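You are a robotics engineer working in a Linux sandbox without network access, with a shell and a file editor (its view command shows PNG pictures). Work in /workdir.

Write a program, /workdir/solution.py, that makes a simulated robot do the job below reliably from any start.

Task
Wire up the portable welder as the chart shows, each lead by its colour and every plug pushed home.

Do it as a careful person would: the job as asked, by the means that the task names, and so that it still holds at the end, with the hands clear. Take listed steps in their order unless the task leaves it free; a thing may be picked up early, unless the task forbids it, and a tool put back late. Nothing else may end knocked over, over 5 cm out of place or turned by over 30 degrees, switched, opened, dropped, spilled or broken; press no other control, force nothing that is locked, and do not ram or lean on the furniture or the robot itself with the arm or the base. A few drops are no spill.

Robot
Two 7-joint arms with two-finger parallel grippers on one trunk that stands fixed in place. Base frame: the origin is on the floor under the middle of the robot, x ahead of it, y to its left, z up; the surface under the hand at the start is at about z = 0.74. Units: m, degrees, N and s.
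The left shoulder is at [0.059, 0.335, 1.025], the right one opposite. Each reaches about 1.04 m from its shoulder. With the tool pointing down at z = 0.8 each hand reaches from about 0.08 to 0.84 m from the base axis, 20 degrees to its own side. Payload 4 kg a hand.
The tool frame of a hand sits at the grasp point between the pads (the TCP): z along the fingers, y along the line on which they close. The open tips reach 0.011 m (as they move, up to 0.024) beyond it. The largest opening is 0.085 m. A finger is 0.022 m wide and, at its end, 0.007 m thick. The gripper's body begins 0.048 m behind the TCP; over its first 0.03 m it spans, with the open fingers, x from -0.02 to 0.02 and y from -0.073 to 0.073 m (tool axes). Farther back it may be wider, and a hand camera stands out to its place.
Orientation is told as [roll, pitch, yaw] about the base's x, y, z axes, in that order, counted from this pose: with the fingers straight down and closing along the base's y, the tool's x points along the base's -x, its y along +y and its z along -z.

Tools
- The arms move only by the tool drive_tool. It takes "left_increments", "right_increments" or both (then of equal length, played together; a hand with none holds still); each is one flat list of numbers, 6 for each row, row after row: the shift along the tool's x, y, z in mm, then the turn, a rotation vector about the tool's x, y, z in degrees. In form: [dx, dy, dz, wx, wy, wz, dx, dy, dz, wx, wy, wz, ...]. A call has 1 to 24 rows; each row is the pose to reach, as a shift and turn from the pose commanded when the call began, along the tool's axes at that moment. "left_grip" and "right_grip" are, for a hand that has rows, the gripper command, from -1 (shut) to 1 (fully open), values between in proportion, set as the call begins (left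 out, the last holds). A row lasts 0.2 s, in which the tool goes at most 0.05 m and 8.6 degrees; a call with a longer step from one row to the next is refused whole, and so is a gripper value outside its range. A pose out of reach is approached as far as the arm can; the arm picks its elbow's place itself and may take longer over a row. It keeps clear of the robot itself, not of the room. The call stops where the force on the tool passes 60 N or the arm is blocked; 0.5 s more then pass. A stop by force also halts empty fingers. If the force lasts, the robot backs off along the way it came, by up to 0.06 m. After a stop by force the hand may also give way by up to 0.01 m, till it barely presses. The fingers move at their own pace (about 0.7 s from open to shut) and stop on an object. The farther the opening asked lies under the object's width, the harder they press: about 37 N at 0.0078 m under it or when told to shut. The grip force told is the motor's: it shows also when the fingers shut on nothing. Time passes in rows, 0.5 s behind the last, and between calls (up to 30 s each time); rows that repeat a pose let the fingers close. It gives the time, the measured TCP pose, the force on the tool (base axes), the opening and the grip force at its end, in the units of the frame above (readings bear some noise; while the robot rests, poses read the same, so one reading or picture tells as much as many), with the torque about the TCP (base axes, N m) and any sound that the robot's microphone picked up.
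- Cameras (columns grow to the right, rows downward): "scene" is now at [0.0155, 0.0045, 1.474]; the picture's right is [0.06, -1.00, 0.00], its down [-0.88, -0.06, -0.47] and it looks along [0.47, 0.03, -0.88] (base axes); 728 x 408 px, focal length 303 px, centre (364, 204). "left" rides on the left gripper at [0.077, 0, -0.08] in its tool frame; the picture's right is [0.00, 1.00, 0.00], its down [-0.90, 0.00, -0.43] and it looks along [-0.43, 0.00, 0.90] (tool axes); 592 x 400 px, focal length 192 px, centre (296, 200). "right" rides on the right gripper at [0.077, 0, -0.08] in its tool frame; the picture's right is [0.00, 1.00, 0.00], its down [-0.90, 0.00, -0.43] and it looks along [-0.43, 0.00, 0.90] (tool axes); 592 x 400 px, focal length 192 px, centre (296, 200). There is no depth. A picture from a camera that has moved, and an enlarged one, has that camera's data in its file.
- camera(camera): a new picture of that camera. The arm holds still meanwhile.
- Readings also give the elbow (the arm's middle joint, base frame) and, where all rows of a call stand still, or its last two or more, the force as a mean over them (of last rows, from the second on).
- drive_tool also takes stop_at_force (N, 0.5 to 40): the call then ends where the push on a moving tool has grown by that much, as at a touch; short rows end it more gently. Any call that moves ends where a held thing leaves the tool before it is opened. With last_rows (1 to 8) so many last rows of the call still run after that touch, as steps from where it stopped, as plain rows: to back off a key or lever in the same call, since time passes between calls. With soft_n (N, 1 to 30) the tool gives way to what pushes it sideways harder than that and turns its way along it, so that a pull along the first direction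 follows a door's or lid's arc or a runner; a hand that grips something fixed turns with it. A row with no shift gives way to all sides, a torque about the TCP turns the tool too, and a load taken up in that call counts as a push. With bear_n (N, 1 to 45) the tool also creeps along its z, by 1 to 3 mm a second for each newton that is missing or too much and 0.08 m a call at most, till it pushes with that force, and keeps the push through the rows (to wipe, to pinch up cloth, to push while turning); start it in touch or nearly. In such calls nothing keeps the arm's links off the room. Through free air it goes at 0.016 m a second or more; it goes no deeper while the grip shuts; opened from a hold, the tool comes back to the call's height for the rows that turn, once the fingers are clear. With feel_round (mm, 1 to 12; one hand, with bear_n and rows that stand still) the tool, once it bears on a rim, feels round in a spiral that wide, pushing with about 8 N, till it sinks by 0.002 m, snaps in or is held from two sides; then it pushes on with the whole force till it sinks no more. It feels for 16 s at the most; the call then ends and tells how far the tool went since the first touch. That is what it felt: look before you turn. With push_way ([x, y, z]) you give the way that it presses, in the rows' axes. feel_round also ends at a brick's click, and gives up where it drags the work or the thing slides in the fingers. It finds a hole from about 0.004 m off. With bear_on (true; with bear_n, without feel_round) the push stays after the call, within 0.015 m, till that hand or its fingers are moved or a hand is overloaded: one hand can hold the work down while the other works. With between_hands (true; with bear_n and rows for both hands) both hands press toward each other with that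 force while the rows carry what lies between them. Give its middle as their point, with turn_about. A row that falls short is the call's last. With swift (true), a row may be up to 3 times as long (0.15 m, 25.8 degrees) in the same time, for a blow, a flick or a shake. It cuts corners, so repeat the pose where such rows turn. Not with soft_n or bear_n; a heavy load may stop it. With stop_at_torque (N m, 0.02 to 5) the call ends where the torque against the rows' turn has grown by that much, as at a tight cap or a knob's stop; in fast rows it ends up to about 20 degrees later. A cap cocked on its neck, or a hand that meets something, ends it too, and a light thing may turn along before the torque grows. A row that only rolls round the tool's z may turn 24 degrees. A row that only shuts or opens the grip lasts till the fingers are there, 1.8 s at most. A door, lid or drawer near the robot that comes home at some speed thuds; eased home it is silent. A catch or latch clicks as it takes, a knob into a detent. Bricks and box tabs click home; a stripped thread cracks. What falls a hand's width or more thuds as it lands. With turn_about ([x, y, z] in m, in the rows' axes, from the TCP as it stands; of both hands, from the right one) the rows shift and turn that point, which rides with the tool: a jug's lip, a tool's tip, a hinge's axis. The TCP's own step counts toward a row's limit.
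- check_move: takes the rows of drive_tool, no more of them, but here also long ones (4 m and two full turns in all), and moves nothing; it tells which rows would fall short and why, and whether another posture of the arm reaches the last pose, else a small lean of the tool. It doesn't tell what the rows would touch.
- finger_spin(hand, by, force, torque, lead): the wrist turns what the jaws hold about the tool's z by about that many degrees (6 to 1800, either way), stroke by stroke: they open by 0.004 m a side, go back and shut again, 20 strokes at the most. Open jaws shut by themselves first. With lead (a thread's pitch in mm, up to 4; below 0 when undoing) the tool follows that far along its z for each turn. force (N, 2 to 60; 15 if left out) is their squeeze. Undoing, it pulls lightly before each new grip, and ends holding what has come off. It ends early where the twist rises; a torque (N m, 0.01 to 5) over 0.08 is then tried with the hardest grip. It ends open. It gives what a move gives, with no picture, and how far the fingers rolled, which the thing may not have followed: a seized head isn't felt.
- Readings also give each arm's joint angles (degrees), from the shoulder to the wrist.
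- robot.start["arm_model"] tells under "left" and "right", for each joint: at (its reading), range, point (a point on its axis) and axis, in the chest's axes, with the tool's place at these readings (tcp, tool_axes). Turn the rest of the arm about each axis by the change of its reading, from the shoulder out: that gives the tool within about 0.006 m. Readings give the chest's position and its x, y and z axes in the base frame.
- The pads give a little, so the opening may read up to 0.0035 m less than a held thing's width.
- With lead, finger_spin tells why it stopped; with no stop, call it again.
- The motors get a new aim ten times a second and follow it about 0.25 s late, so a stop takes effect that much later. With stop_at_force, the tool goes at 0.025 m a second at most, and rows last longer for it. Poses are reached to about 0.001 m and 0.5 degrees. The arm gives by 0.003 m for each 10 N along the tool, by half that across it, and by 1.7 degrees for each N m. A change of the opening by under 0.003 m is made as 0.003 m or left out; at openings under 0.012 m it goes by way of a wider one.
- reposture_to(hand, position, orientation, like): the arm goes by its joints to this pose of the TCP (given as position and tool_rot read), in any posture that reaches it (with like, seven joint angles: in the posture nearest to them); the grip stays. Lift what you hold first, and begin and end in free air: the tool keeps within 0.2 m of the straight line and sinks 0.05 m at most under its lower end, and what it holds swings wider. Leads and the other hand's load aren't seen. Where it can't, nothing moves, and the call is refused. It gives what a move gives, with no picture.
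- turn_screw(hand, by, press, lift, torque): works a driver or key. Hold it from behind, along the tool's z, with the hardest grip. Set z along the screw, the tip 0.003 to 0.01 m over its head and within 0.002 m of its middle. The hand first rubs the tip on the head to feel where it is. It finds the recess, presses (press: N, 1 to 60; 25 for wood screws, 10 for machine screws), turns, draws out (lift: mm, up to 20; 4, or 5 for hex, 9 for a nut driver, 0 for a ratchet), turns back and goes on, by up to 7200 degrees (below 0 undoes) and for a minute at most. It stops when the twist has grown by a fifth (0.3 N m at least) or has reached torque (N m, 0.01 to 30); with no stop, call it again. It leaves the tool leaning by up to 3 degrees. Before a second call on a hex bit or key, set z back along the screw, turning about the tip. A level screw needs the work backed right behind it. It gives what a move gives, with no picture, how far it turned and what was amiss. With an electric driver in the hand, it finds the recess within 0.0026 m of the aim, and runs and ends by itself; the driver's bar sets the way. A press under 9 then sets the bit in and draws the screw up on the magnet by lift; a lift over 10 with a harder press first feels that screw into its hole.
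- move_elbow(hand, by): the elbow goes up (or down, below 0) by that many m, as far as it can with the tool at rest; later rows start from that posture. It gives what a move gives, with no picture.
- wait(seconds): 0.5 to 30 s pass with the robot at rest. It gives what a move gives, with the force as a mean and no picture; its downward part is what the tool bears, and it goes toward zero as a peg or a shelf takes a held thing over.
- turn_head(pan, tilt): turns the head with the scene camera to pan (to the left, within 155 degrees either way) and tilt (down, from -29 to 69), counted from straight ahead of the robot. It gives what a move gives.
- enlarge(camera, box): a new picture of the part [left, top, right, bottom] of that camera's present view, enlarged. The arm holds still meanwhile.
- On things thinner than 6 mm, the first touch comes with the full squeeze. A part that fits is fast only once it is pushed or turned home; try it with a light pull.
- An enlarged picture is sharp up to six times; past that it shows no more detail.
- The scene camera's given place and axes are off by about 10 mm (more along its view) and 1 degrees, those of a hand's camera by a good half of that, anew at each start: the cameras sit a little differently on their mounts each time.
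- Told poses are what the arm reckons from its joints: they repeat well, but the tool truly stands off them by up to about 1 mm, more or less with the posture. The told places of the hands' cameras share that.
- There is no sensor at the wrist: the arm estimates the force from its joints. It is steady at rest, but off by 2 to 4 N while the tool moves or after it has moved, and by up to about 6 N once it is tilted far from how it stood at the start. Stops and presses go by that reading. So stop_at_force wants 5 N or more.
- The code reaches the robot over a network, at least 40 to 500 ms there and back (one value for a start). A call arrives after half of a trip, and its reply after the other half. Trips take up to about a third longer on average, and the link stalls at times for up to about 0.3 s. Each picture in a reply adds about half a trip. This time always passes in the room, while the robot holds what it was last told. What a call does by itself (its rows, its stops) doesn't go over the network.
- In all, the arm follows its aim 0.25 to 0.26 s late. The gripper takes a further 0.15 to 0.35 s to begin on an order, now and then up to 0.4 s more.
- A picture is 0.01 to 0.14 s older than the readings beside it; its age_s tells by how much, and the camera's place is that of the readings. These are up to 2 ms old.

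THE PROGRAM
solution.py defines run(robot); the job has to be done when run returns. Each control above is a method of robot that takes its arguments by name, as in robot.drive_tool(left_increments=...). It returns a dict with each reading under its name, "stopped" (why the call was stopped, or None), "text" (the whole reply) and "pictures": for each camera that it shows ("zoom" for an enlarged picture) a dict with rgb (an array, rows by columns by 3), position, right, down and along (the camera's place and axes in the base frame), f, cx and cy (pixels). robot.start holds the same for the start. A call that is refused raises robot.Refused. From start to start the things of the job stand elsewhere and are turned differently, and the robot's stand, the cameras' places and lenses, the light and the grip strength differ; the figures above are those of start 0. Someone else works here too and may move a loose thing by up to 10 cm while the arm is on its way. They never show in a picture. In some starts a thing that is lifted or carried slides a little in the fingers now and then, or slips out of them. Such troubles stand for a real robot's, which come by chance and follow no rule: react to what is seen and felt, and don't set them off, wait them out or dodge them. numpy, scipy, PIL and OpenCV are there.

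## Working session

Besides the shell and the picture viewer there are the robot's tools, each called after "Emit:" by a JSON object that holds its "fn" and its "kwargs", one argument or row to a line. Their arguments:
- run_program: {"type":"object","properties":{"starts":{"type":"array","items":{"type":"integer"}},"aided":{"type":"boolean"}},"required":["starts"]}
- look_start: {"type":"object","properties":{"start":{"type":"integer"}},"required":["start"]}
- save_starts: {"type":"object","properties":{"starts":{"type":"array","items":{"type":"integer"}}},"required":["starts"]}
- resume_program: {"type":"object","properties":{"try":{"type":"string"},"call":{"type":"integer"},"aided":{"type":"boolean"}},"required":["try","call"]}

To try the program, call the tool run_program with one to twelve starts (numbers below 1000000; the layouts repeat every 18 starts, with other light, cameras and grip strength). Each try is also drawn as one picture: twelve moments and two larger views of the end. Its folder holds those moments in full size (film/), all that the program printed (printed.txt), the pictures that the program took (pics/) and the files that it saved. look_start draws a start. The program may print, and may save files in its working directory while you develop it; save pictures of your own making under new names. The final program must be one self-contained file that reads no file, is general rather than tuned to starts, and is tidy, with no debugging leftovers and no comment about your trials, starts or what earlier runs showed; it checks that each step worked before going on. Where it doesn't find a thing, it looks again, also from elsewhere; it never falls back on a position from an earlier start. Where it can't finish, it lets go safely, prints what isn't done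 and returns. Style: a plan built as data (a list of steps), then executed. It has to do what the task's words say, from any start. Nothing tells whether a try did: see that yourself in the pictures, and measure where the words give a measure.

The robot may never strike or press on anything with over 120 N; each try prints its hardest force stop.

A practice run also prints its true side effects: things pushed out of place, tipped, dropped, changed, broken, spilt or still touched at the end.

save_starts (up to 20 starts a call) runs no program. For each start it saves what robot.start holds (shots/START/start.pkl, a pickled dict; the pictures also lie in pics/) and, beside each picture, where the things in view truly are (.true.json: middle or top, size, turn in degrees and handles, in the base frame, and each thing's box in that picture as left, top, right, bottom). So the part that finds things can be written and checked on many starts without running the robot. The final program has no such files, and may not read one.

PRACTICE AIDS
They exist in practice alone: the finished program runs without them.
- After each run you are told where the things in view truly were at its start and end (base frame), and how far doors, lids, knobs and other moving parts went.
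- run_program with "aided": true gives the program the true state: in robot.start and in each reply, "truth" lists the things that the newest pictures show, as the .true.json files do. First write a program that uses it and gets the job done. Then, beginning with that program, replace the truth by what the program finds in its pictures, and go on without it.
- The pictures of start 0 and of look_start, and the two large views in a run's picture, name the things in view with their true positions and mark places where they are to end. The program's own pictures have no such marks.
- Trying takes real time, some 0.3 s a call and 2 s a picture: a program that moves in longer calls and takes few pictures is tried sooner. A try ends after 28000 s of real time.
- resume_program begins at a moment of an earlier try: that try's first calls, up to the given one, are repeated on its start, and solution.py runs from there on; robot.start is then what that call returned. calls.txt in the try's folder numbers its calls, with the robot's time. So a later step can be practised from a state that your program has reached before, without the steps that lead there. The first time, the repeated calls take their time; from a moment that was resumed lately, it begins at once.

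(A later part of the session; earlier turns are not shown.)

```bash
cd /workdir/dev; cat p1.py p2.py
```

```text
"""Wire up the portable welder: both plugs of each lead go into the sockets that the chart gives for its colour.

A plug is taken from above, across its body, and turned pin down so that the hand's camera looks
over it at the socket. The cameras are first calibrated on the sockets themselves.
"""
from contextlib import suppress
from dataclasses import dataclass
from itertools import combinations, permutations, product

import cv2
import numpy as np
from scipy.ndimage import gaussian_filter
from scipy.optimize import least_squares, linear_sum_assignment
from scipy.spatial.distance import cdist
from scipy.spatial.transform import Rotation as Rot

UP = np.array([0.0, 0.0, 1.0])
TOOL_DOWN = np.diag([-1.0, 1.0, -1.0])
HANDS = ("left", "right")
SIDE = {"left": 1.0, "right": -1.0}
ROUGH_TABLE = 0.74
rad = np.radians

# Plugs: a cylindrical body with a tapered boot behind it and a pin in front.
BODY_R, BODY_L, ROUNDING, PIN_R = 0.00685, 0.028, 0.001, 0.0029
BOOT_L, BOOT_R = 0.010, (0.004, 0.0027)
CORD_L, CORD_R, CORD_STEP = 0.42, 0.002, 0.006
PIN_L = {"battery": 0.0095, "lens": 0.0095, "stylus": 0.0297, "earth": 0.0297}
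HUE = {"red": 0.0, "yellow": 45.0, "green": 127.0, "blue": 220.0}

# Devices: the sockets' height, and blocks (front, back, half width, height) about the sockets' middle.
# The welder's last block is the chart that stands behind it.
SOCKET_HEIGHT = {"welder": 0.0728, "battery": 0.0497, "lens": 0.0288, "stylus": 0.0408, "earth": 0.0408}
SOCKET_PITCH = 0.042
HOLE, WASHER = (0.0015, 0.0058), (0.008, 0.012)
CHART_DEVICES = ("battery", "lens", "stylus", "earth")
BLOCKS = {
    "welder": [(-0.028, 0.083, 0.092, 0.072), (-0.040, 0.0, 0.080, 0.048), (0.135, 0.30, 0.22, 0.27)],
    "battery": [(-0.025, 0.086, 0.036, 0.050)],
    "lens": [(-0.025, 0.086, 0.036, 0.028), (0.045, 0.090, 0.038, 0.110)],
    "stylus": [(-0.025, 0.086, 0.036, 0.040), (0.035, 0.088, 0.038, 0.115)],
    "earth": [(-0.026, 0.085, 0.036, 0.014), (-0.020, 0.020, 0.020, 0.040)],
}

# The hand, in its tool frame: how far the pads reach and half their width; the arm's resting posture.
PAD_END, PAD_HALF = 0.024, 0.011
LIFT, PUSH, ATTEMPTS = 0.09, 26, 6
ROLLS = (0, 8, -8, 16, -16, 30, -30, 50, -50, 75, -75, 105, -105, 140, -140, 180)
TRUNK_GAP = 0.12
PARKED = rad([-36, 10, 0, 90, -8, 85, -52])

# How far a camera's place and turn, and the readings of the joints that carry it, may be off.
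MOUNT_SPREAD = np.repeat([0.010, 0.015, 0.002], [3, 3, 7])
# From where each hand looks at the welder to calibrate its camera: offset, camera azimuth and tilt.
CALIBRATION_POSES = [((-0.03, 0, 0.17), 90, 0), ((-0.09, 0, 0.16), 0, 0), ((-0.03, 0, 0.16), -80, 0), ((-0.13, 0, 0.11), -20, 45)]


class Trouble(Exception):
    """A step could not be done this time."""


# ---------------------------------------------------------------- geometry

def unit(v):
    return v / np.maximum(np.linalg.norm(v, axis=-1, keepdims=True), 1e-12)


def level(azimuth):
    return np.array([np.cos(azimuth), np.sin(azimuth), 0.0])


def turn(rotvec):
    return Rot.from_rotvec(rotvec).as_matrix()


def tool_axes(camera_azimuth, tilt=0.0):
    """The fingers point down, tilted toward the side on which the camera rides (degrees)."""
    way, tilt = level(rad(camera_azimuth)), rad(tilt)
    x, z = np.cos(tilt) * way + np.sin(tilt) * UP, np.sin(tilt) * way - np.cos(tilt) * UP
    return np.stack([x, np.cross(z, x), z], 1)


def between(a, b, step, swing):
    """Poses from a (left out) to b, at most step metres and swing degrees apart."""
    spin = Rot.from_matrix(a[1].T @ b[1]).as_rotvec()
    count = int(np.ceil(max(np.linalg.norm(b[0] - a[0]) / step, np.linalg.norm(spin) / rad(swing), 1e-6)))
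    return [(a[0] + (b[0] - a[0]) * t, a[1] @ turn(spin * t)) for t in np.arange(1, count + 1) / count]


def plane_grid(centre, half_x, half_y, step):
    x, y = (np.arange(-round(h / step), round(h / step) + 1) * step for h in (half_x, half_y))
    x, y = np.meshgrid(x, y, indexing="ij")
    return np.stack([x, y, 0 * x], -1) + centre


def set_right(pose, hinges, offsets):
    """A told pose, corrected for small offsets in the readings of the joints whose points and axes are hinges."""
    points, axes = hinges
    return pose[0] + offsets @ np.cross(axes, pose[0] - points), turn(offsets @ axes) @ pose[1]


class Chain:
    """Forward and inverse kinematics of one arm, for many postures at once."""

    def __init__(self, model, chest):
        self.at = rad(model["at"])
        self.low, self.high = rad(model["range"]).T
        self.points, self.axes = np.array(model["point"]) + chest, unit(np.array(model["axis"], float))
        self.tcp = np.array(model["tcp"]) + chest
        self.tool = Rot.from_matrix(np.array(model["tool_axes"]).T).as_matrix()

    def forward(self, q):
        rot, shift, points, axes = np.tile(np.eye(3), (len(q), 1, 1)), np.zeros((len(q), 3)), [], []
        for i, (point, axis) in enumerate(zip(self.points, self.axes)):
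            points.append(rot @ point + shift)
            axes.append(rot @ axis)
            rot = rot @ turn((q[:, i] - self.at[i])[:, None] * axis)
            shift = points[-1] - rot @ point
        return rot @ self.tcp + shift, rot @ self.tool, np.stack(points, 1), np.stack(axes, 1)

    def solve(self, q, position, axes, rounds=30):
        """Postures near q that reach the pose, how far each misses it, and the places of their joints.

        Like the robot, it takes the shortest way and swings the elbow only to keep it off the trunk.
        """
        for _ in range(rounds + 1):
            tcp, rot, points, ways = self.forward(q)
            miss = np.concatenate([position - tcp, 0.3 * Rot.from_matrix(axes @ rot.transpose(0, 2, 1)).as_rotvec()], 1)
            jac = np.concatenate([np.cross(ways, tcp[:, None] - points), 0.3 * ways], 2)
            inverse = jac @ np.linalg.inv(jac.transpose(0, 2, 1) @ jac + 1e-4 * np.eye(6))
            step, elbow = (inverse @ miss[..., None])[..., 0], points[:, 3] * [1, 1, 0]
            outward = (np.cross(ways, points[:, 3:4] - points) @ unit(elbow)[..., None])[..., 0] * (np.arange(7) < 3)
            swing = outward - (inverse @ (jac.transpose(0, 2, 1) @ outward[..., None]))[..., 0]
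            lack = np.maximum(TRUNK_GAP - np.linalg.norm(elbow, axis=1) - (outward * step).sum(1), 0)
            step += swing * (lack / ((swing * outward).sum(1) + 1e-3))[:, None]
            q = np.clip(q + step * np.minimum(1, 0.4 / (np.abs(step).max(1, keepdims=True) + 1e-9)), self.low, self.high)
        return q, np.linalg.norm(miss, axis=1), points

    def margin(self, q):
        return np.degrees(np.minimum(q - self.low, self.high - q).min(-1))


# ---------------------------------------------------------------- pictures

class View:
    """One picture. Its camera's pose is the told one, corrected by that camera's entry in mounts.

    A mount is the camera's shift and turn in its own axes, and the offsets of the joints that carry it.
    """

    def __init__(self, picture, camera, mounts, hinges=np.zeros((2, 7, 3))):
        self.rgb, self.camera, self.mounts, self.hinges = picture["rgb"], camera, mounts, hinges
        self.f, self.centre = picture["f"], np.array([picture["cx"], picture["cy"]]) - 0.5
        axes = np.stack([picture[k] for k in ("right", "down", "along")], 1)
        self.told = np.array(picture["position"]), Rot.from_matrix(axes).as_matrix()
        self.maps, self.last = {}, (None, None)

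    def pose(self, mount=None):
        mount = self.mounts[self.camera] if mount is None else mount
        if mount is not self.last[0]:
            place, axes = set_right(self.told, self.hinges, mount[6:])
            self.last = mount, (place + axes @ mount[:3], axes @ turn(mount[3:6]))
        return self.last[1]

    def project(self, points, mount=None):
        place, axes = self.pose(mount)
        local = (points - place) @ axes
        return self.centre + self.f * local[..., :2] / np.maximum(local[..., 2:], 1e-3)

    def ray(self, pixels):
        place, axes = self.pose()
        flat = (np.asarray(pixels, float) - self.centre) / self.f
        return place, unit(np.concatenate([flat, np.ones_like(flat[..., :1])], -1) @ axes.T)

    def at_height(self, pixels, z):
        place, way = self.ray(pixels)
        return place + way * (z - place[2]) / np.minimum(way[..., 2:], -1e-3)

    def pixel_size(self, point):
        place, axes = self.pose()
        return max((point - place) @ axes[:, 2], 1e-3) / self.f

    def inside(self, pixels):
        return np.all((pixels >= 0) & (pixels <= np.array(self.rgb.shape[1::-1]) - 1), -1)

    def read(self, pixels, image=None):
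        image = self.rgb.astype(np.float32) if image is None else image
        flat = np.clip(pixels, -1, 2000).astype(np.float32).reshape(-1, pixels.shape[-2], 2)
        values = cv2.remap(image, flat, None, cv2.INTER_LINEAR, borderMode=cv2.BORDER_REPLICATE)
        return values.reshape(pixels.shape[:-1] + image.shape[2:])

    def likeness(self, colour):
        """For each pixel, from 0 to 1, how much it looks like that lead's plastic."""
        if colour not in self.maps:
            smooth = cv2.GaussianBlur(self.rgb.astype(np.float32), (0, 0), 0.7)
            hue, saturation, value = cv2.split(cv2.cvtColor(smooth, cv2.COLOR_RGB2HSV))
            off = np.abs((hue - HUE[colour] + 180) % 360 - 180) / (24.0 if colour in ("green", "blue") else 12.0)
            self.maps[colour] = (np.clip(2.0 - 1.5 * off, 0, 1) * np.clip((saturation - 0.33) / 0.14, 0, 1)
                                 * np.clip((saturation * value - 10) / 10, 0, 1))
        return self.maps[colour]

    def strands(self, colour):
        """For each pixel, from 0 to 1, how much of a thin cord of that colour lies over its background."""
        if ("strands", colour) not in self.maps:
            pure = unit(cv2.cvtColor(np.float32([[[HUE[colour], 0.8, 1]]]), cv2.COLOR_HSV2RGB))
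            ground = unit(cv2.medianBlur(self.rgb, 21) + np.float32(20))
            seen = unit(cv2.GaussianBlur(self.rgb + np.float32(20), (0, 0), 0.9))
            seen, pure = (part - ground * (part * ground).sum(-1, keepdims=True) for part in (seen, pure))
            share = (seen * pure).sum(-1) / ((pure * pure).sum(-1) + 0.01)
            tint = np.clip(((unit(seen) * unit(pure)).sum(-1) - 0.75) / 0.15, 0, 1)
            self.maps["strands", colour] = (np.tanh(4 * np.maximum(share - 0.03, 0)) * tint).astype(np.float32)
        return self.maps["strands", colour]

    def edges(self, blur):
        """The picture's edges, each as a vector at twice its normal's angle: thinned and then spread, or with no blur as they are."""
        if blur not in self.maps:
            gy, gx = np.gradient(cv2.GaussianBlur(np.log(self.rgb.astype(np.float32) + 50), (0, 0), 1.2), axis=(0, 1))
            double = ((gx + 1j * gy) ** 2).sum(-1)
            size, angle = np.sqrt(np.abs(double)).astype(np.float32), np.angle(double) / 2
            pixels, normals = np.dstack(np.indices(size.shape)[::-1]), np.dstack([np.cos(angle), np.sin(angle)])
            ahead, behind = self.read(pixels + normals, size), self.read(pixels - normals, size)
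            if blur:
                strength = 2.5 * blur * (size >= np.maximum(ahead, behind)) * np.clip((size - 0.008) / 0.035, 0, 1)
            else:
                strength = size / (0.02 + cv2.dilate(size, np.ones((5, 5))))
            field = strength[..., None] * np.dstack([np.cos(2 * angle), np.sin(2 * angle)])
            self.maps[blur] = gaussian_filter(field, (blur, blur, 0)).astype(np.float32)
        return self.maps[blur]

    def sample(self, image, points):
        """An image's values where the points in space are seen; zero outside the picture."""
        pixels = np.rint(self.project(points)).astype(int)
        inside = self.inside(pixels)
        pixels[~inside] = 0
        return image[pixels[..., 1], pixels[..., 0]] * inside

    def coloured(self, points, colour):
        return self.sample(self.likeness(colour), points)

    def blobs(self, colour):
        """The pixels in the middle of patches of that colour, and the patches' half widths."""
        mask = cv2.morphologyEx((self.likeness(colour) > 0.5).astype(np.uint8), cv2.MORPH_CLOSE, np.ones((3, 3)))
        width = cv2.GaussianBlur(cv2.distanceTransform(mask, cv2.DIST_L2, 5), (0, 0), 1.2)
        rows, columns = np.nonzero((width == cv2.dilate(width, np.ones((9, 9)))) & (width > 1.5))
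        order = np.argsort(-width[rows, columns])
        return np.stack([columns, rows], 1)[order].astype(float), width[rows, columns][order]


# ---------------------------------------------------------------- sockets

def ring_peaks(view, centre, half_x, half_y, count):
    """The likeliest places, on the level plane through centre, of a washer with a hole in its middle."""
    step = 0.0007
    grid = plane_grid(centre, half_x + 0.014, half_y + 0.014, step)
    pixels = view.project(grid)
    image = cv2.GaussianBlur(np.log(view.read(pixels) + 25), (0, 0), 1.0)
    gx, gy = np.gradient(image, axis=(0, 1))
    parts = [(gx * gx - gy * gy).sum(-1), (2 * gx * gy).sum(-1), (gx * gx + gy * gy).sum(-1)]
    parts = [p / np.sqrt(parts[2] + 1e-4) for p in parts]
    x, y = np.mgrid[-18:19, -18:19] * step
    radius, angle = np.hypot(x, y), 2 * np.arctan2(y, x)
    score = 0
    for low, high in ((0.002, 0.0055), (0.0085, 0.0118)):
        band = (radius > low) & (radius < high)
        cos, sin, total = (cv2.filter2D(p, -1, (band * k / band.sum()).astype(np.float32))
                           for p, k in zip(parts, (np.cos(angle), np.sin(angle), 1.0)))
        score = score + (cos + sin) / (total + 0.015)
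    score = score * cv2.erode(view.inside(pixels).astype(np.uint8), np.ones((31, 31)), borderValue=0)
    rows, columns = np.nonzero((score == cv2.dilate(score, np.ones((21, 21)))) & (score > 0.45))
    return [grid[rows[i], columns[i]] for i in np.argsort(-score[rows, columns])[:count]]


def ring_centre(view, guess, bands=(HOLE, WASHER)):
    """The exact middle of a socket near guess, or None where the pattern in these bands is not concentric."""
    centre = np.array(guess, float)
    for sharpness in (1, 3, 5, 7):
        grid = plane_grid(centre, 0.0135, 0.0135, 0.00025)
        image = cv2.GaussianBlur(np.log(view.read(view.project(grid)) + 25), (0, 0), 1.0)
        gx, gy = np.gradient(image, axis=(0, 1))
        dx, dy = (grid - centre)[..., 0], (grid - centre)[..., 1]
        radius = np.hypot(dx, dy) + 1e-9
        radial, energy = (gx * dx[..., None] + gy * dy[..., None]) / radius[..., None], gx * gx + gy * gy + 1e-12
        weight = ((radius > bands[0][0]) & (radius < bands[-1][1]))[..., None] * (radial ** 2 / energy) ** sharpness
        xx, xy, yy = (weight * gy * gy).sum(-1), -(weight * gx * gy).sum(-1), (weight * gx * gx).sum(-1)
        normal = np.array([[xx.sum(), xy.sum()], [xy.sum(), yy.sum()]]) + 1e-12 * np.eye(2)
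        centre[:2] += np.linalg.solve(normal, [(xx * dx + xy * dy).sum(), (xy * dx + yy * dy).sum()])
< truncated lines 287-292 >
...None


def find_sockets(view, centre, half_x, half_y, count=14):
    found = (ring_centre(view, guess) for guess in ring_peaks(view, centre, half_x, half_y, count))
    return [place for place in found if place is not None]


def socket_row(places):
    """Four of the places that stand in a line at the welder's pitch, from left to right, or None."""
    for first in places:
        for last in places:
            if first[1] > last[1] and abs(np.linalg.norm(last - first) / (3 * SOCKET_PITCH) - 1) < 0.12:
                wanted = np.linspace(first, last, 4)
                row = np.array([min(places, key=lambda p: np.linalg.norm(p - w)) for w in wanted])
                if np.abs(row - wanted).max() < 0.003:
                    return row
    return None


def adjust(mounts, points, sightings):
    """Fit the cameras' mounts (in place) and the points to sightings (view, point's index, pixel).

    Gives the points and by how much each sighting misses, in metres.
    """
    cameras = list(mounts)
    groups = {}
    for number, (view, _, _) in enumerate(sightings):
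        groups.setdefault(view, []).append(number)
    index, pixels = np.array([s[1] for s in sightings]), np.array([s[2] for s in sightings])
    sizes = np.array([view.pixel_size(points[i]) for view, i, _ in sightings])[:, None]

    def split(x):
        return x[:-points.size].reshape(len(cameras), -1), x[-points.size:].reshape(-1, 3)

    def residuals(x):
        (trial, places), seen = split(x), np.zeros_like(pixels)
        for view, numbers in groups.items():
            seen[numbers] = view.project(places[index[numbers]], trial[cameras.index(view.camera)])
        return np.concatenate([((seen - pixels) * sizes).ravel() / 0.0003, (trial / MOUNT_SPREAD).ravel(),
                               (places - points).ravel() / 0.03])

    start = np.concatenate([np.ravel([mounts[c] for c in cameras]), points.ravel()])
    fit = least_squares(residuals, start, loss="soft_l1", x_scale=0.001)
    fitted, places = split(fit.x)
    mounts.update(zip(cameras, fitted))
    return places, np.linalg.norm(fit.fun[:pixels.size].reshape(-1, 2), axis=1) * 0.0003


# ---------------------------------------------------------------- plugs

FRONT = 15


@dataclass
class Plug:
    """The middle of a plug's body and the way that its pin points."""
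    colour: str
    centre: np.ndarray
    way: np.ndarray

    def at(self, along):
        return self.centre + np.multiply.outer(along, self.way)

    def seen_from(self, pose):
        return Plug(self.colour, (self.centre - pose[0]) @ pose[1], self.way @ pose[1])

    def carried_to(self, pose):
        return Plug(self.colour, pose[0] + pose[1] @ self.centre, pose[1] @ self.way)


def across(way):
    """Two unit vectors at right angles to way and to each other; the first is level."""
    first = unit(np.cross(way, UP) + [0.0, 1e-9, 0.0])
    return first, np.cross(way, first)


def resemblance(view, colour, centres, ways):
    """For many poses, how well a plug's body and boot would explain the picture: up to 1."""
    sight = unit(centres - view.pose()[0])
    side = unit(np.cross(ways, sight))
    ahead, end_on = np.cross(sight, side), np.abs((ways * sight).sum(-1))[:, None]
    half, cap = BODY_L / 2 * np.sqrt(1.0001 - end_on ** 2), BODY_R * end_on

    def mean(spots):
        """Each spot: so many half lengths, end caps and millimetres ahead, and so many millimetres aside."""
        halves, caps, more, aside = np.array(spots).T
        along = halves * half + caps * cap + 0.001 * more
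        points = centres[:, None] + along[..., None] * ahead[:, None] + 0.001 * aside[:, None] * side[:, None]
        return view.coloured(points, colour).mean(1)

    body = mean([(s, 0.6 * s, -2 * s, t) for s in (-1, -0.4, 0.4, 1) for t in (-4.8, 0, 4.8)])
    boot = mean([(-1, -1, more, 0) for more in (-1, -4, -7)])
    beside = mean([(s, 0, 0, t) for s in (-0.9, 0, 0.9) for t in (-10, 10)])
    before = mean([(1, 1, 3, 0), (1, 0.7, 3, -5), (1, 0.7, 3, 5)])
    behind = mean([(-1, -0.5, -4, t) for t in (-6.5, 6.5)])
    return body * (0.7 + 0.3 * boot) - beside - 0.7 * before - 0.4 * behind


def agreement(views, colour, centres, ways):
    """The resemblance over several pictures; the best two count most, as others may be blocked."""
    scores = -np.sort(-np.clip([resemblance(view, colour, centres, ways) for view in views], 0, 1), axis=0)
    return scores[0] if len(views) == 1 else (scores[0] + scores[1]) / 2 + 0.25 * scores[2:3].sum(0)


def search_pose(views, plug, reach, swing, settle):
    """The pose near that of plug which agrees best with the pictures, and its score.

    settle turns tried centres and ways into possible ones, and gives a bonus for each.
    """
    random, centres, ways = np.random.default_rng(0), plug.centre[None], plug.way[None]
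    for shrink, count in ((1.0, 2000), (0.5, 800), (0.25, 600), (0.12, 400)):
        parents = random.integers(len(centres), size=count)
        centres, ways, bonus = settle(centres[parents] + random.normal(0, reach * shrink, (count, 3)),
                                      unit(ways[parents] + random.normal(0, min(swing, 0.6) * shrink if shrink < 1 else swing, (count, 3))))
        scores = agreement(views, plug.colour, centres, ways)
        best = np.argsort(-scores - bonus)[:20]
        centres, ways = centres[best], ways[best]
    return Plug(plug.colour, centres[0], ways[0]), scores[best[0]]


def above_table(table):
    """For search_pose: no plug is inside the table, and many lie flat on it."""
    def settle(centres, ways):
        flat = (np.arange(len(ways)) % 2 == 0) & (centres[:, 2] < table + 0.018)
        ways[flat] = unit(ways[flat] * [1, 1, 0])
        lowest = table + BODY_L / 2 * np.abs(ways[:, 2]) + BODY_R * np.sqrt(1.0001 - ways[:, 2] ** 2)
        centres[:, 2] = np.where(flat, lowest, np.maximum(centres[:, 2], lowest))
        return centres, ways, 0.05 * flat
    return settle


def plug_shape(pin=None):
    """The edges by which a plug is known: arcs (place, radius, rounding, angles) and flanks (places, radii).

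    Without a pin it is the coloured part's outline, of which the first FRONT points are the body's front.
    With a pin's length it is what the hand's camera sees of a plug between the pads.
    """
    back, boot = -BODY_L / 2, np.linspace(0.6, 0.95, 3)
    arcs = [(BODY_L / 2 - ROUNDING, BODY_R, ROUNDING, np.linspace(20, 160, FRONT))]
    flanks = [(back - BOOT_L * boot, np.interp(boot, (0, 1), BOOT_R))]
    if pin is None:
        return (arcs + [(back + ROUNDING, BODY_R, ROUNDING, -np.r_[10:41:10, 140:171:10])],
                flanks + [(np.linspace(-0.012, 0.012, 10), np.full(10, BODY_R))])
    arcs += [(back + ROUNDING, BODY_R, ROUNDING, -np.r_[30:51:10, 130:151:10]),
             (back, BOOT_R[0], 0.0, np.linspace(20, 160, 6)), (back - BOOT_L, BOOT_R[1], 0.0, np.linspace(20, 160, 6))]
    if pin > BODY_L:
        arcs.append((BODY_L / 2 + pin - ROUNDING, PIN_R, ROUNDING, np.linspace(45, 135, 7)))
    return arcs, flanks + [(np.linspace(0.009, 0.013, 5), np.full(5, BODY_R))]


def outline(view, centres, ways, shape):
    """For many poses, points on the edges of the plug's shape and their outward normals in the picture."""
    (eye, axes), centres, ways = view.pose(), centres[:, None], ways[:, None]
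    side = unit(np.cross(ways, centres - eye))
    near, points, normals = np.cross(ways, side), [], []
    for along, radius, rounding, degrees in shape[0]:
        middle, angles = centres + along * ways, rad(degrees)[:, None]
        radial = np.cos(angles) * side + np.sin(angles) * near * np.sign(((middle - eye) * ways).sum(-1, keepdims=True))
        ring = middle + (radius - rounding) * radial
        out = unit(np.cross(np.cross(ways, radial), ring - eye))
        normals.append(out * np.sign((out * radial).sum(-1, keepdims=True)))
        points.append(ring + rounding * normals[-1])
    for (along, radii), sign in product(shape[1], (-1, 1)):
        lean = np.clip(radii[:, None] / np.abs(((centres - eye) * near).sum(-1, keepdims=True)), 0, 0.9)
        out = sign * np.sqrt(1 - lean ** 2) * side + lean * near
        points.append(centres + along[:, None] * ways + radii[:, None] * out)
        normals.append(out - np.polyfit(along, radii, 1)[0] * ways)
    return np.concatenate(points, 1), unit(np.concatenate(normals, 1) @ axes[:, :2])


def edge_support(view, centres, ways, shape, blur):
    """For many poses, the share of the shape's edges that run along edges in the picture."""
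    points, normals = outline(view, centres, ways, shape)
    field = view.read(view.project(points), view.edges(blur))
    along = (field[..., 0] + 1j * field[..., 1]) * (normals[..., 0] - 1j * normals[..., 1]) ** 2
    return np.minimum(along.real, 1).mean(1)


def edge_offsets(view, colour, pixels, normals, reach):
    """How far along each normal the plug's edge lies, in pixels, and whether there is one.

    The front arc mirrors its surroundings, so it need not show the plug's colour.
    """
    steps = np.arange(-round(2 * reach) - 6, round(2 * reach) + 7) / 2
    lines = pixels[:, None] + steps[:, None] * normals[:, None]
    profile, like = view.read(lines), view.read(lines, view.likeness(colour))
    slope = np.linalg.norm(profile[:, 7:-5] - profile[:, 5:-7], axis=-1)
    outside = np.minimum(like[:, 12:], like[:, 9:-3])
    drop = np.clip(np.maximum(like[:, :-12], like[:, 3:-9]) - outside, 0, 1)
    drop[:FRONT] = np.maximum(drop, 0.6 * (1 - outside))[:FRONT]
    merit = slope * drop * np.exp(-0.5 * (steps[6:-6] / reach) ** 2)
    rows, best = np.arange(len(lines)), np.clip(merit.argmax(1), 1, slope.shape[1] - 2)
    low, middle, high = (slope[rows, best + k] for k in (-1, 0, 1))
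    between_steps = np.clip(0.5 * (high - low) / np.maximum(2 * middle - low - high, 1e-3), -1, 1)
    return steps[6:-6][best] + between_steps / 2, (drop[rows, best] > 0.35) & (middle > 4) & view.inside(pixels)


def fit_plug(views, plug, spread, expected=None, reach=0.004):
    """Fit the plug's outline to the edges in the pictures. Gives it, and each picture's share of matched outline.

    spread, in the base frame, is how far the centre and the way may stray from the expected plug: two 3 x 3
    matrices that turn a difference into standard deviations.
    """
    expected = expected or plug
    for reach in np.geomspace(reach, 0.0006, 7):
        swings = np.array(across(plug.way))
        rows = [np.c_[spread[0], np.zeros((3, 2))], np.c_[np.zeros((3, 3)), spread[1] @ np.cross(swings, plug.way).T]]
        misses, shares = [spread[0] @ (expected.centre - plug.centre), spread[1] @ (expected.way - plug.way)], []
        for view in views:
            points, normals = (part[0] for part in outline(view, plug.centre[None], plug.way[None], plug_shape()))
            pixels, size = view.project(points), view.pixel_size(plug.centre)
            offsets, found = edge_offsets(view, plug.colour, pixels, normals, max(reach / size, 1.5))
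            moves = list(np.eye(3)) + [np.cross(swing, points - plug.centre) for swing in swings]
            slopes = np.stack([((view.project(points + 1e-5 * m) - pixels) * normals).sum(1) / 1e-5 for m in moves], 1)
            weight = found / (1 + (offsets / max(0.4 * reach / size, 0.8)) ** 2) / (1.0 + 0.0002 / size)
            rows.append(slopes * weight[:, None])
            misses.append(offsets * weight)
            shares.append(np.mean(found & (np.abs(offsets) < 0.8 + 0.0004 / size)))
        step = np.linalg.lstsq(np.concatenate(rows), np.concatenate(misses), rcond=None)[0]
        plug = Plug(plug.colour, plug.centre + step[:3], turn(step[3:] @ swings) @ plug.way)
    return plug, np.array(shares)


def fit_held(view, pose, held, pin):
    """The pose between the pads, in the tool frame, of a plug last known as held; and how well it fits."""
    random, slant, shape = np.random.default_rng(0), np.arctan2(-held.way[0], held.way[2]), plug_shape(pin)
    sight = unit((held.centre - (view.pose()[0] - pose[0]) @ pose[1]) * [1, 0, 1])
    basis, best = np.array([np.cross(sight, [0, 1, 0]), [0, 1, 0], sight]), np.zeros((1, 5))
    stages = [(1, 5, 6000), (0.4, 5, 3000), (0.2, 2.5, 2000), (0.08, 2.5, 1500)] + [(0.03, 0, 800)] * 4
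    for shrink, blur, count in stages:
        noise = random.normal(size=(count, 5)) * shrink * [0.005, 0.001, 0.004, 0.4, 0.08]
        one, other = best[random.integers(len(best), size=(2, count))]
        tried = one + noise + (blur == 0) * random.normal(size=(count, 1)) * (one - other)
        centres = pose[0] + (held.centre + tried[:, :3] @ basis) @ pose[1].T
        ways = unit(np.c_[-np.sin(slant + tried[:, 3]), held.way[1] + tried[:, 4], np.cos(slant + tried[:, 3])]) @ pose[1].T
        support = edge_support(view, centres, ways, shape, blur)
        coloured = 0.5 * resemblance(view, held.colour, centres, ways) if blur else 0
        order = np.argsort(0.004 * np.log1p((tried / [0.003, 0.002, 0.002, 0.15, 0.02]) ** 2).sum(1) - support - coloured)[:40]
        best = tried[order]
    return Plug(held.colour, centres[order[0]], ways[order[0]]).seen_from(pose), support[order[0]]


def in_line(view, a, b):
    return np.linalg.norm(view.project(a.centre) - view.project(b.centre)) * view.pixel_size(a.centre) < 0.009


def find_plugs(views, colour, table, known=()):
    """The plugs of that colour, other than the known ones, that two pictures or more show; the clearest first."""
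    heights, spots = table + BODY_R + np.arange(0, 0.14, 0.003), []
    for view in views:
        for pixel, width in zip(*view.blobs(colour)):
            line = view.at_height(pixel, heights[:, None])
            if 0.0033 < width * view.pixel_size(line[0]) < 0.012:
                cross = 0.003 * np.vstack([np.eye(3), -np.eye(3)])
                votes = sum(v.coloured(line[:, None] + cross, colour).mean(1) for v in views if v is not view)
                best = np.argmax(votes - 2 * (heights - table))
                if votes[best] > 0.6 and all(np.linalg.norm(line[best] - spot) > 0.005 for _, spot in spots):
                    spots.append((votes[best], line[best]))
    rough = [search_pose(views, Plug(colour, spot, UP), 0.006, 9.0, above_table(table))
             for _, spot in sorted(spots, key=lambda s: -s[0])[:16]]
    found, tried = list(known), [plug.centre for plug in known]
    for plug, score in sorted(rough, key=lambda r: -r[1]):
        if score > 0.55 and all(np.linalg.norm(plug.centre - centre) > 0.015 for centre in tried):
            tried.append(plug.centre)
            near = [view for view in views if resemblance(view, colour, plug.centre[None], plug.way[None])[0] > 0.2
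                    and not any(in_line(view, plug, other) for other in found)]
            plug, shares = fit_plug(near, plug, spread=(np.eye(3) / 0.002, np.eye(3) / 0.1))
            if np.sort(shares)[-2:].sum() > 1.0:
                found.append(plug)
    return found[len(known):]
```

```bash
cd /workdir/dev; cat p2c.py p2b.py
```

```text
# ---------------------------------------------------------------- cords

def trace_cord(views, plug, table):
    """Points CORD_STEP apart, from the plug's middle along its cord for as far as the pictures show that."""
    maps = [cv2.GaussianBlur(view.strands(plug.colour), (0, 0), 1.0) for view in views]
    random, count = np.random.default_rng(0), 900
    paths, scores = plug.at(-np.arange(0, BODY_L / 2 + BOOT_L + 0.001, CORD_STEP))[None], np.zeros(1)
    best = (0.0, paths[0])
    for _ in range(round(CORD_L / CORD_STEP) - 1):
        parents = np.arange(count) % len(paths)
        last, way = paths[parents, -1], unit(paths[parents, -1] - paths[parents, -2])
        points = last + CORD_STEP * unit(way + random.normal(0, 0.22, (count, 3)))
        points[:, 2] = np.maximum(points[:, 2], table + CORD_R)
        pixels = [view.project(points) for view in views]
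        seen = np.sort([view.read(at, image) * view.inside(at) for view, at, image in zip(views, pixels, maps)], axis=0)
        bend, aloft = np.linalg.norm(unit(points - last) - way, axis=1), np.minimum((points[:, 2] - table) / 0.012, 1)
        scores = scores[parents] + np.sqrt(seen[-1] * seen[-2]) + 0.3 * seen.sum(0) - 0.35 - 1.5 * bend ** 2 - 0.15 * aloft
        order = np.argsort(-scores)
        kept = order[np.sort(np.unique(np.rint(points[order] / 0.0012), axis=0, return_index=True)[1])[:80]]
        paths, scores = np.concatenate([paths[parents[kept]], points[kept, None]], 1), scores[kept]
        if scores[0] > best[0]:
            best = (scores[0], paths[0])
        elif scores[0] < best[0] - 4:
            break
    return best[1]


def finely(cords):
    """Points along the cords, a quarter of a step apart."""
    return np.concatenate([np.zeros((0, 3))] + [np.linspace(c[:-1], c[1:], 4, endpoint=False).reshape(-1, 3) for c in cords])


def lies_on(view, cords, upper, lower):
    """Whether the lead of the upper colour is the one that shows where the two cross."""
    points, others = finely(cords[upper]), finely(cords[lower])
    crossings = points[(cdist(view.project(points), view.project(others)) < 1.0).any(1)]
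    return (view.sample(view.strands(upper), crossings) - view.sample(view.strands(lower), crossings)).sum() > 0.5


# ---------------------------------------------------------------- the bench

def nearest_point(rays):
    """The point nearest to the rays (place, way), and its greatest distance from one of them."""
    flats = [np.eye(3) - np.outer(way, way) for _, way in rays]
    point = np.linalg.lstsq(sum(flats), sum(flat @ place for flat, (place, _) in zip(flats, rays)), rcond=None)[0]
    return point, max(np.linalg.norm(flat @ (point - place)) for flat, (place, _) in zip(flats, rays))


def device_sockets(views, row, table):
    """Sockets off the welder that two cameras or more see: a list of (place, [(view, pixel)])."""
    middle = np.r_[row.mean(0)[:2], table + SOCKET_HEIGHT["stylus"]]
    seen = [(view, view.project(place)) for view in views for place in find_sockets(view, middle, 0.16, 0.45, 20)]
    seen = [(view, pixel) for view, pixel in seen
            if np.linalg.norm(view.at_height(pixel, row[0, 2]) - row, axis=1).min() > 0.01]
    groups = []
    for (a, at_a), (b, at_b) in combinations(seen, 2):
        place, miss = nearest_point([a.ray(at_a), b.ray(at_b)])
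        if a.camera != b.camera and miss < 0.004 and abs(place[2] - middle[2]) < 0.02:
            group = [(view, pixel) for view, pixel in seen
                     if np.linalg.norm(view.project(place) - pixel) * view.pixel_size(place) < 0.005]
            groups.append((nearest_point([view.ray(pixel) for view, pixel in group])[0], group))
    kept = []
    for place, group in sorted(groups, key=lambda g: -len(g[1])):
        if all(np.linalg.norm(place - other) > 0.04 for other, _ in kept):
            kept.append((place, group))
    return kept


def name_devices(found, table):
    """Which socket is whose: told by its height, and the earth block from the stylus stand by its copper plate."""
    def copper(place, group):
        shares = []
        for view, _ in group:
            plate = view.project(plane_grid(np.r_[place[:2], table + 0.012] + [0.02, 0, 0], 0.05, 0.035, 0.004))
            hue, saturation, _ = cv2.split(cv2.cvtColor(view.read(plate), cv2.COLOR_RGB2HSV))
            shares.append(np.mean((np.abs(hue - 20) < 14) & (saturation > 0.45)))
        return np.mean(shares)

    names = list(PIN_L)
    cost = np.array([[abs(place[2] - table - SOCKET_HEIGHT[name]) / 0.006 + ((copper(place, group) > 0.2) != (name == "earth"))
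                      for place, group in found] for name in names]).reshape(len(names), -1)
    return {names[i]: found[k] for i, k in zip(*linear_sum_assignment(np.minimum(cost, 1.0))) if cost[i, k] < 1}


def row_yaw(row):
    return np.arctan2(*(row[0] - row[-1])[1::-1]) - np.pi / 2


def device_yaw(views, device, socket, near):
    """The way, near the given one, in which the edges of the device's top run back from its front."""
    front, back, half, height = BLOCKS[device][0]
    yaws, scores = near + rad(np.arange(-45, 46, 2)), []
    for yaw in yaws:
        ahead, aside = level(yaw), level(yaw + np.pi / 2)
        top = socket + UP * (height - SOCKET_HEIGHT[device])
        edges = [(top + s * half * aside + np.outer(np.linspace(front, back, 14), ahead), aside) for s in (-1, 1)]
        edges += [(top + x * ahead + np.outer(np.linspace(-half, half, 14), aside), ahead) for x in (front, back)]
        score = 0.0
        for view in views:
            for line, normal in edges:
                pixels = view.project(line + np.multiply.outer([-0.004, -0.002, 0, 0.002, 0.004], normal)[:, None])
                shade = np.log(view.read(pixels) + 25)
                steps = np.clip(shade[2:] - shade[:-2], -0.25, 0.25) * view.inside(pixels[2])[:, None]
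                score += np.linalg.norm(steps.mean(1), axis=-1).max()
        scores.append(score)
    return yaws[np.argmax(scores)]


def read_chart(view):
    """The chart as {colour: (number of the welder's socket from the left, device)}, or None."""
    hue, saturation, value = cv2.split(cv2.cvtColor(cv2.blur(view.rgb, (3, 3)).astype(np.float32), cv2.COLOR_RGB2HSV))
    paper = cv2.blur(((saturation < 0.3) & (value > 0.62 * np.percentile(value, 95))).astype(np.float32), (41, 41))
    ends = {}
    for colour in HUE:
        mask = cv2.morphologyEx((view.likeness(colour) > 0.5).astype(np.uint8), cv2.MORPH_CLOSE, np.ones((3, 3)))
        pixels, widths = view.blobs(colour)
        pixels = [p for p in pixels if paper[int(p[1]), int(p[0])] > 0.3][:6]
        ends[colour] = [(a, b) for a, b in permutations(pixels, 2) if b[1] - a[1] > 25]
    best = (0.08, None)
    for choice in product(*ends.values()):
        dots = np.array(choice)
        orders = np.argsort(dots[..., 0], axis=0)
        rows = [dots[orders[:, k], k] for k in (0, 1)]
        uneven = max(np.abs(r - np.linspace(r[0], r[3], 4)).max() / (np.linalg.norm(r[3] - r[0]) + 1e-6) for r in rows)
        if uneven < best[0]:
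            ranks = np.argsort(orders, axis=0)
            best = (uneven, {colour: (int(top), CHART_DEVICES[bottom]) for colour, (top, bottom) in zip(ends, ranks)})
    return best[1]


class Bench:
    """What is known of the table and of the things on it. A socket is named (device, number from the left)."""

    def __init__(self, table, sockets, yaws):
        self.table, self.sockets, self.yaws = table, sockets, yaws
        self.filled, self.proud, self.loose, self.cords = {}, set(), [], {}

    def middle(self, device):
        return np.mean([place for (name, _), place in self.sockets.items() if name == device], axis=0)

    def seated(self, socket, colour):
        return Plug(colour, self.sockets[socket] + UP * BODY_L / 2, -UP)

    def other_cords(self, colour):
        return finely(cord for other, cords in self.cords.items() if other != colour for cord in cords)

    def device_room(self, points):
        """How far the points are from the devices and the chart."""
        room = np.full(points.shape[:-1], np.inf)
        for device, blocks in BLOCKS.items():
            local = (points - np.r_[self.middle(device)[:2], self.table]) @ turn(UP * self.yaws[device])
            for front, back, half, height in blocks:
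                out = np.abs(local - [(front + back) / 2, 0, 0]) - [(back - front) / 2, half, height]
                room = np.minimum(room, np.linalg.norm(np.maximum(out, 0), axis=-1) + np.minimum(out.max(-1), 0))
        return room

    def room(self, points, but=None):
        """How far the points are from the devices, the chart and the plugs other than but."""
        room = self.device_room(points)
        for plug in [self.seated(*item) for item in self.filled.items()] + [p for p in self.loose if p is not but]:
            along = np.clip((points - plug.centre) @ plug.way, -0.016, 0.016)
            room = np.minimum(room, np.linalg.norm(points - plug.at(along), axis=-1) - BODY_R)
        return room


def standing_plug(views, plug):
    """An upright plug near this one, fitted to the pictures that show it; and how many of them agree with it."""
    near = [view for view in views if resemblance(view, plug.colour, plug.centre[None], plug.way[None])[0] > 0.1]
    plug, shares = fit_plug(near, plug, spread=(np.eye(3) / 0.003, np.eye(3) / 0.02))
    return plug, np.sum(shares > 0.5)


def signs_of(views, bench, socket, reach):
    """Where, within reach of its known place, the socket or the plug in it shows: rows of a place and its votes."""
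    known = bench.sockets[socket]
    if socket in bench.filled:
        colour, grid = bench.filled[socket], plane_grid(known, reach, reach, 0.002)
        votes = sum(view.coloured(grid + UP * height, colour) for view in views for height in (0.007, 0.014, 0.021))
        votes = cv2.GaussianBlur(votes, (0, 0), 2.0)
        peaks = grid[(votes == cv2.dilate(votes, np.ones((11, 11)))) & (votes > 3.5)]
        fits = [standing_plug(views, Plug(colour, peak + UP * BODY_L / 2, -UP)) for peak in peaks]
        signs = [(*plug.centre[:2], known[2], count) for plug, count in fits if abs(plug.at(BODY_L / 2)[2] - known[2]) < 0.004]
    else:
        rings = [ring for view in views for ring in find_sockets(view, known, reach, reach, 10)]
        signs = [(*ring, np.sum(np.linalg.norm(rings - ring, axis=1) < 0.003)) for ring in rings]
    others = [place for other, place in bench.sockets.items() if other[0] != socket[0]]
    signs = np.reshape(signs, (-1, 4))
    return signs[(signs[:, 3] > 0) & (cdist(signs[:, :3], others) > 0.02).all(1)]


def find_again(views, bench, device):
    """Look for the device by its sockets and the plugs in them. Tells whether it has moved, and notes where to."""
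    sockets = [socket for socket in bench.sockets if socket[0] == device]
    known = np.array([bench.sockets[socket] for socket in sockets])
    yaws = rad(np.arange(-40, 40.1, 0.5)) if len(sockets) > 1 else np.zeros(1)
    for reach in (0.008, 0.13):
        signs = [signs_of(views, bench, socket, reach) for socket in sockets]
        tried = [known[None]] + [sign[:3] + (known - known[i]) @ turn(-yaws[:, None] * UP) for i in range(len(sockets)) for sign in signs[i]]
        tried = np.concatenate(tried)
        support = np.stack([(np.minimum(rows[:, 3], 2) * np.exp(-(cdist(tried[:, i], rows[:, :3]) / 0.004) ** 2)).max(1, initial=0)
                            for i, rows in enumerate(signs)], 1)
        moved = np.linalg.norm(tried - known, axis=2).max(1)
        best = np.argmax(np.sqrt(support).sum(1) - 2 * moved)
        if support[best].min() > 0.5:
            break
    if moved[best] < 0.002 or support[best].sum() < (0.7 if moved[best] < 0.012 else 1.3) * np.sqrt(len(sockets)):
        return False
    bench.sockets.update(zip(sockets, tried[best]))
    bench.yaws[device] = row_yaw(tried[best]) if len(sockets) > 1 else device_yaw(views, device, tried[best, 0], bench.yaws[device])
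    return True


def has_come_out(views, bench, socket):
    """Whether a socket that had a plug shows its hole again."""
    place = bench.sockets[socket]
    body = place + np.outer([0.007, 0.014, 0.021], UP)
    return (np.median([view.coloured(body, bench.filled[socket]).mean() for view in views]) < 0.2
            and views[0].coloured(body, bench.filled[socket]).max() < 0.3 and ring_centre(views[0], place) is not None)
```

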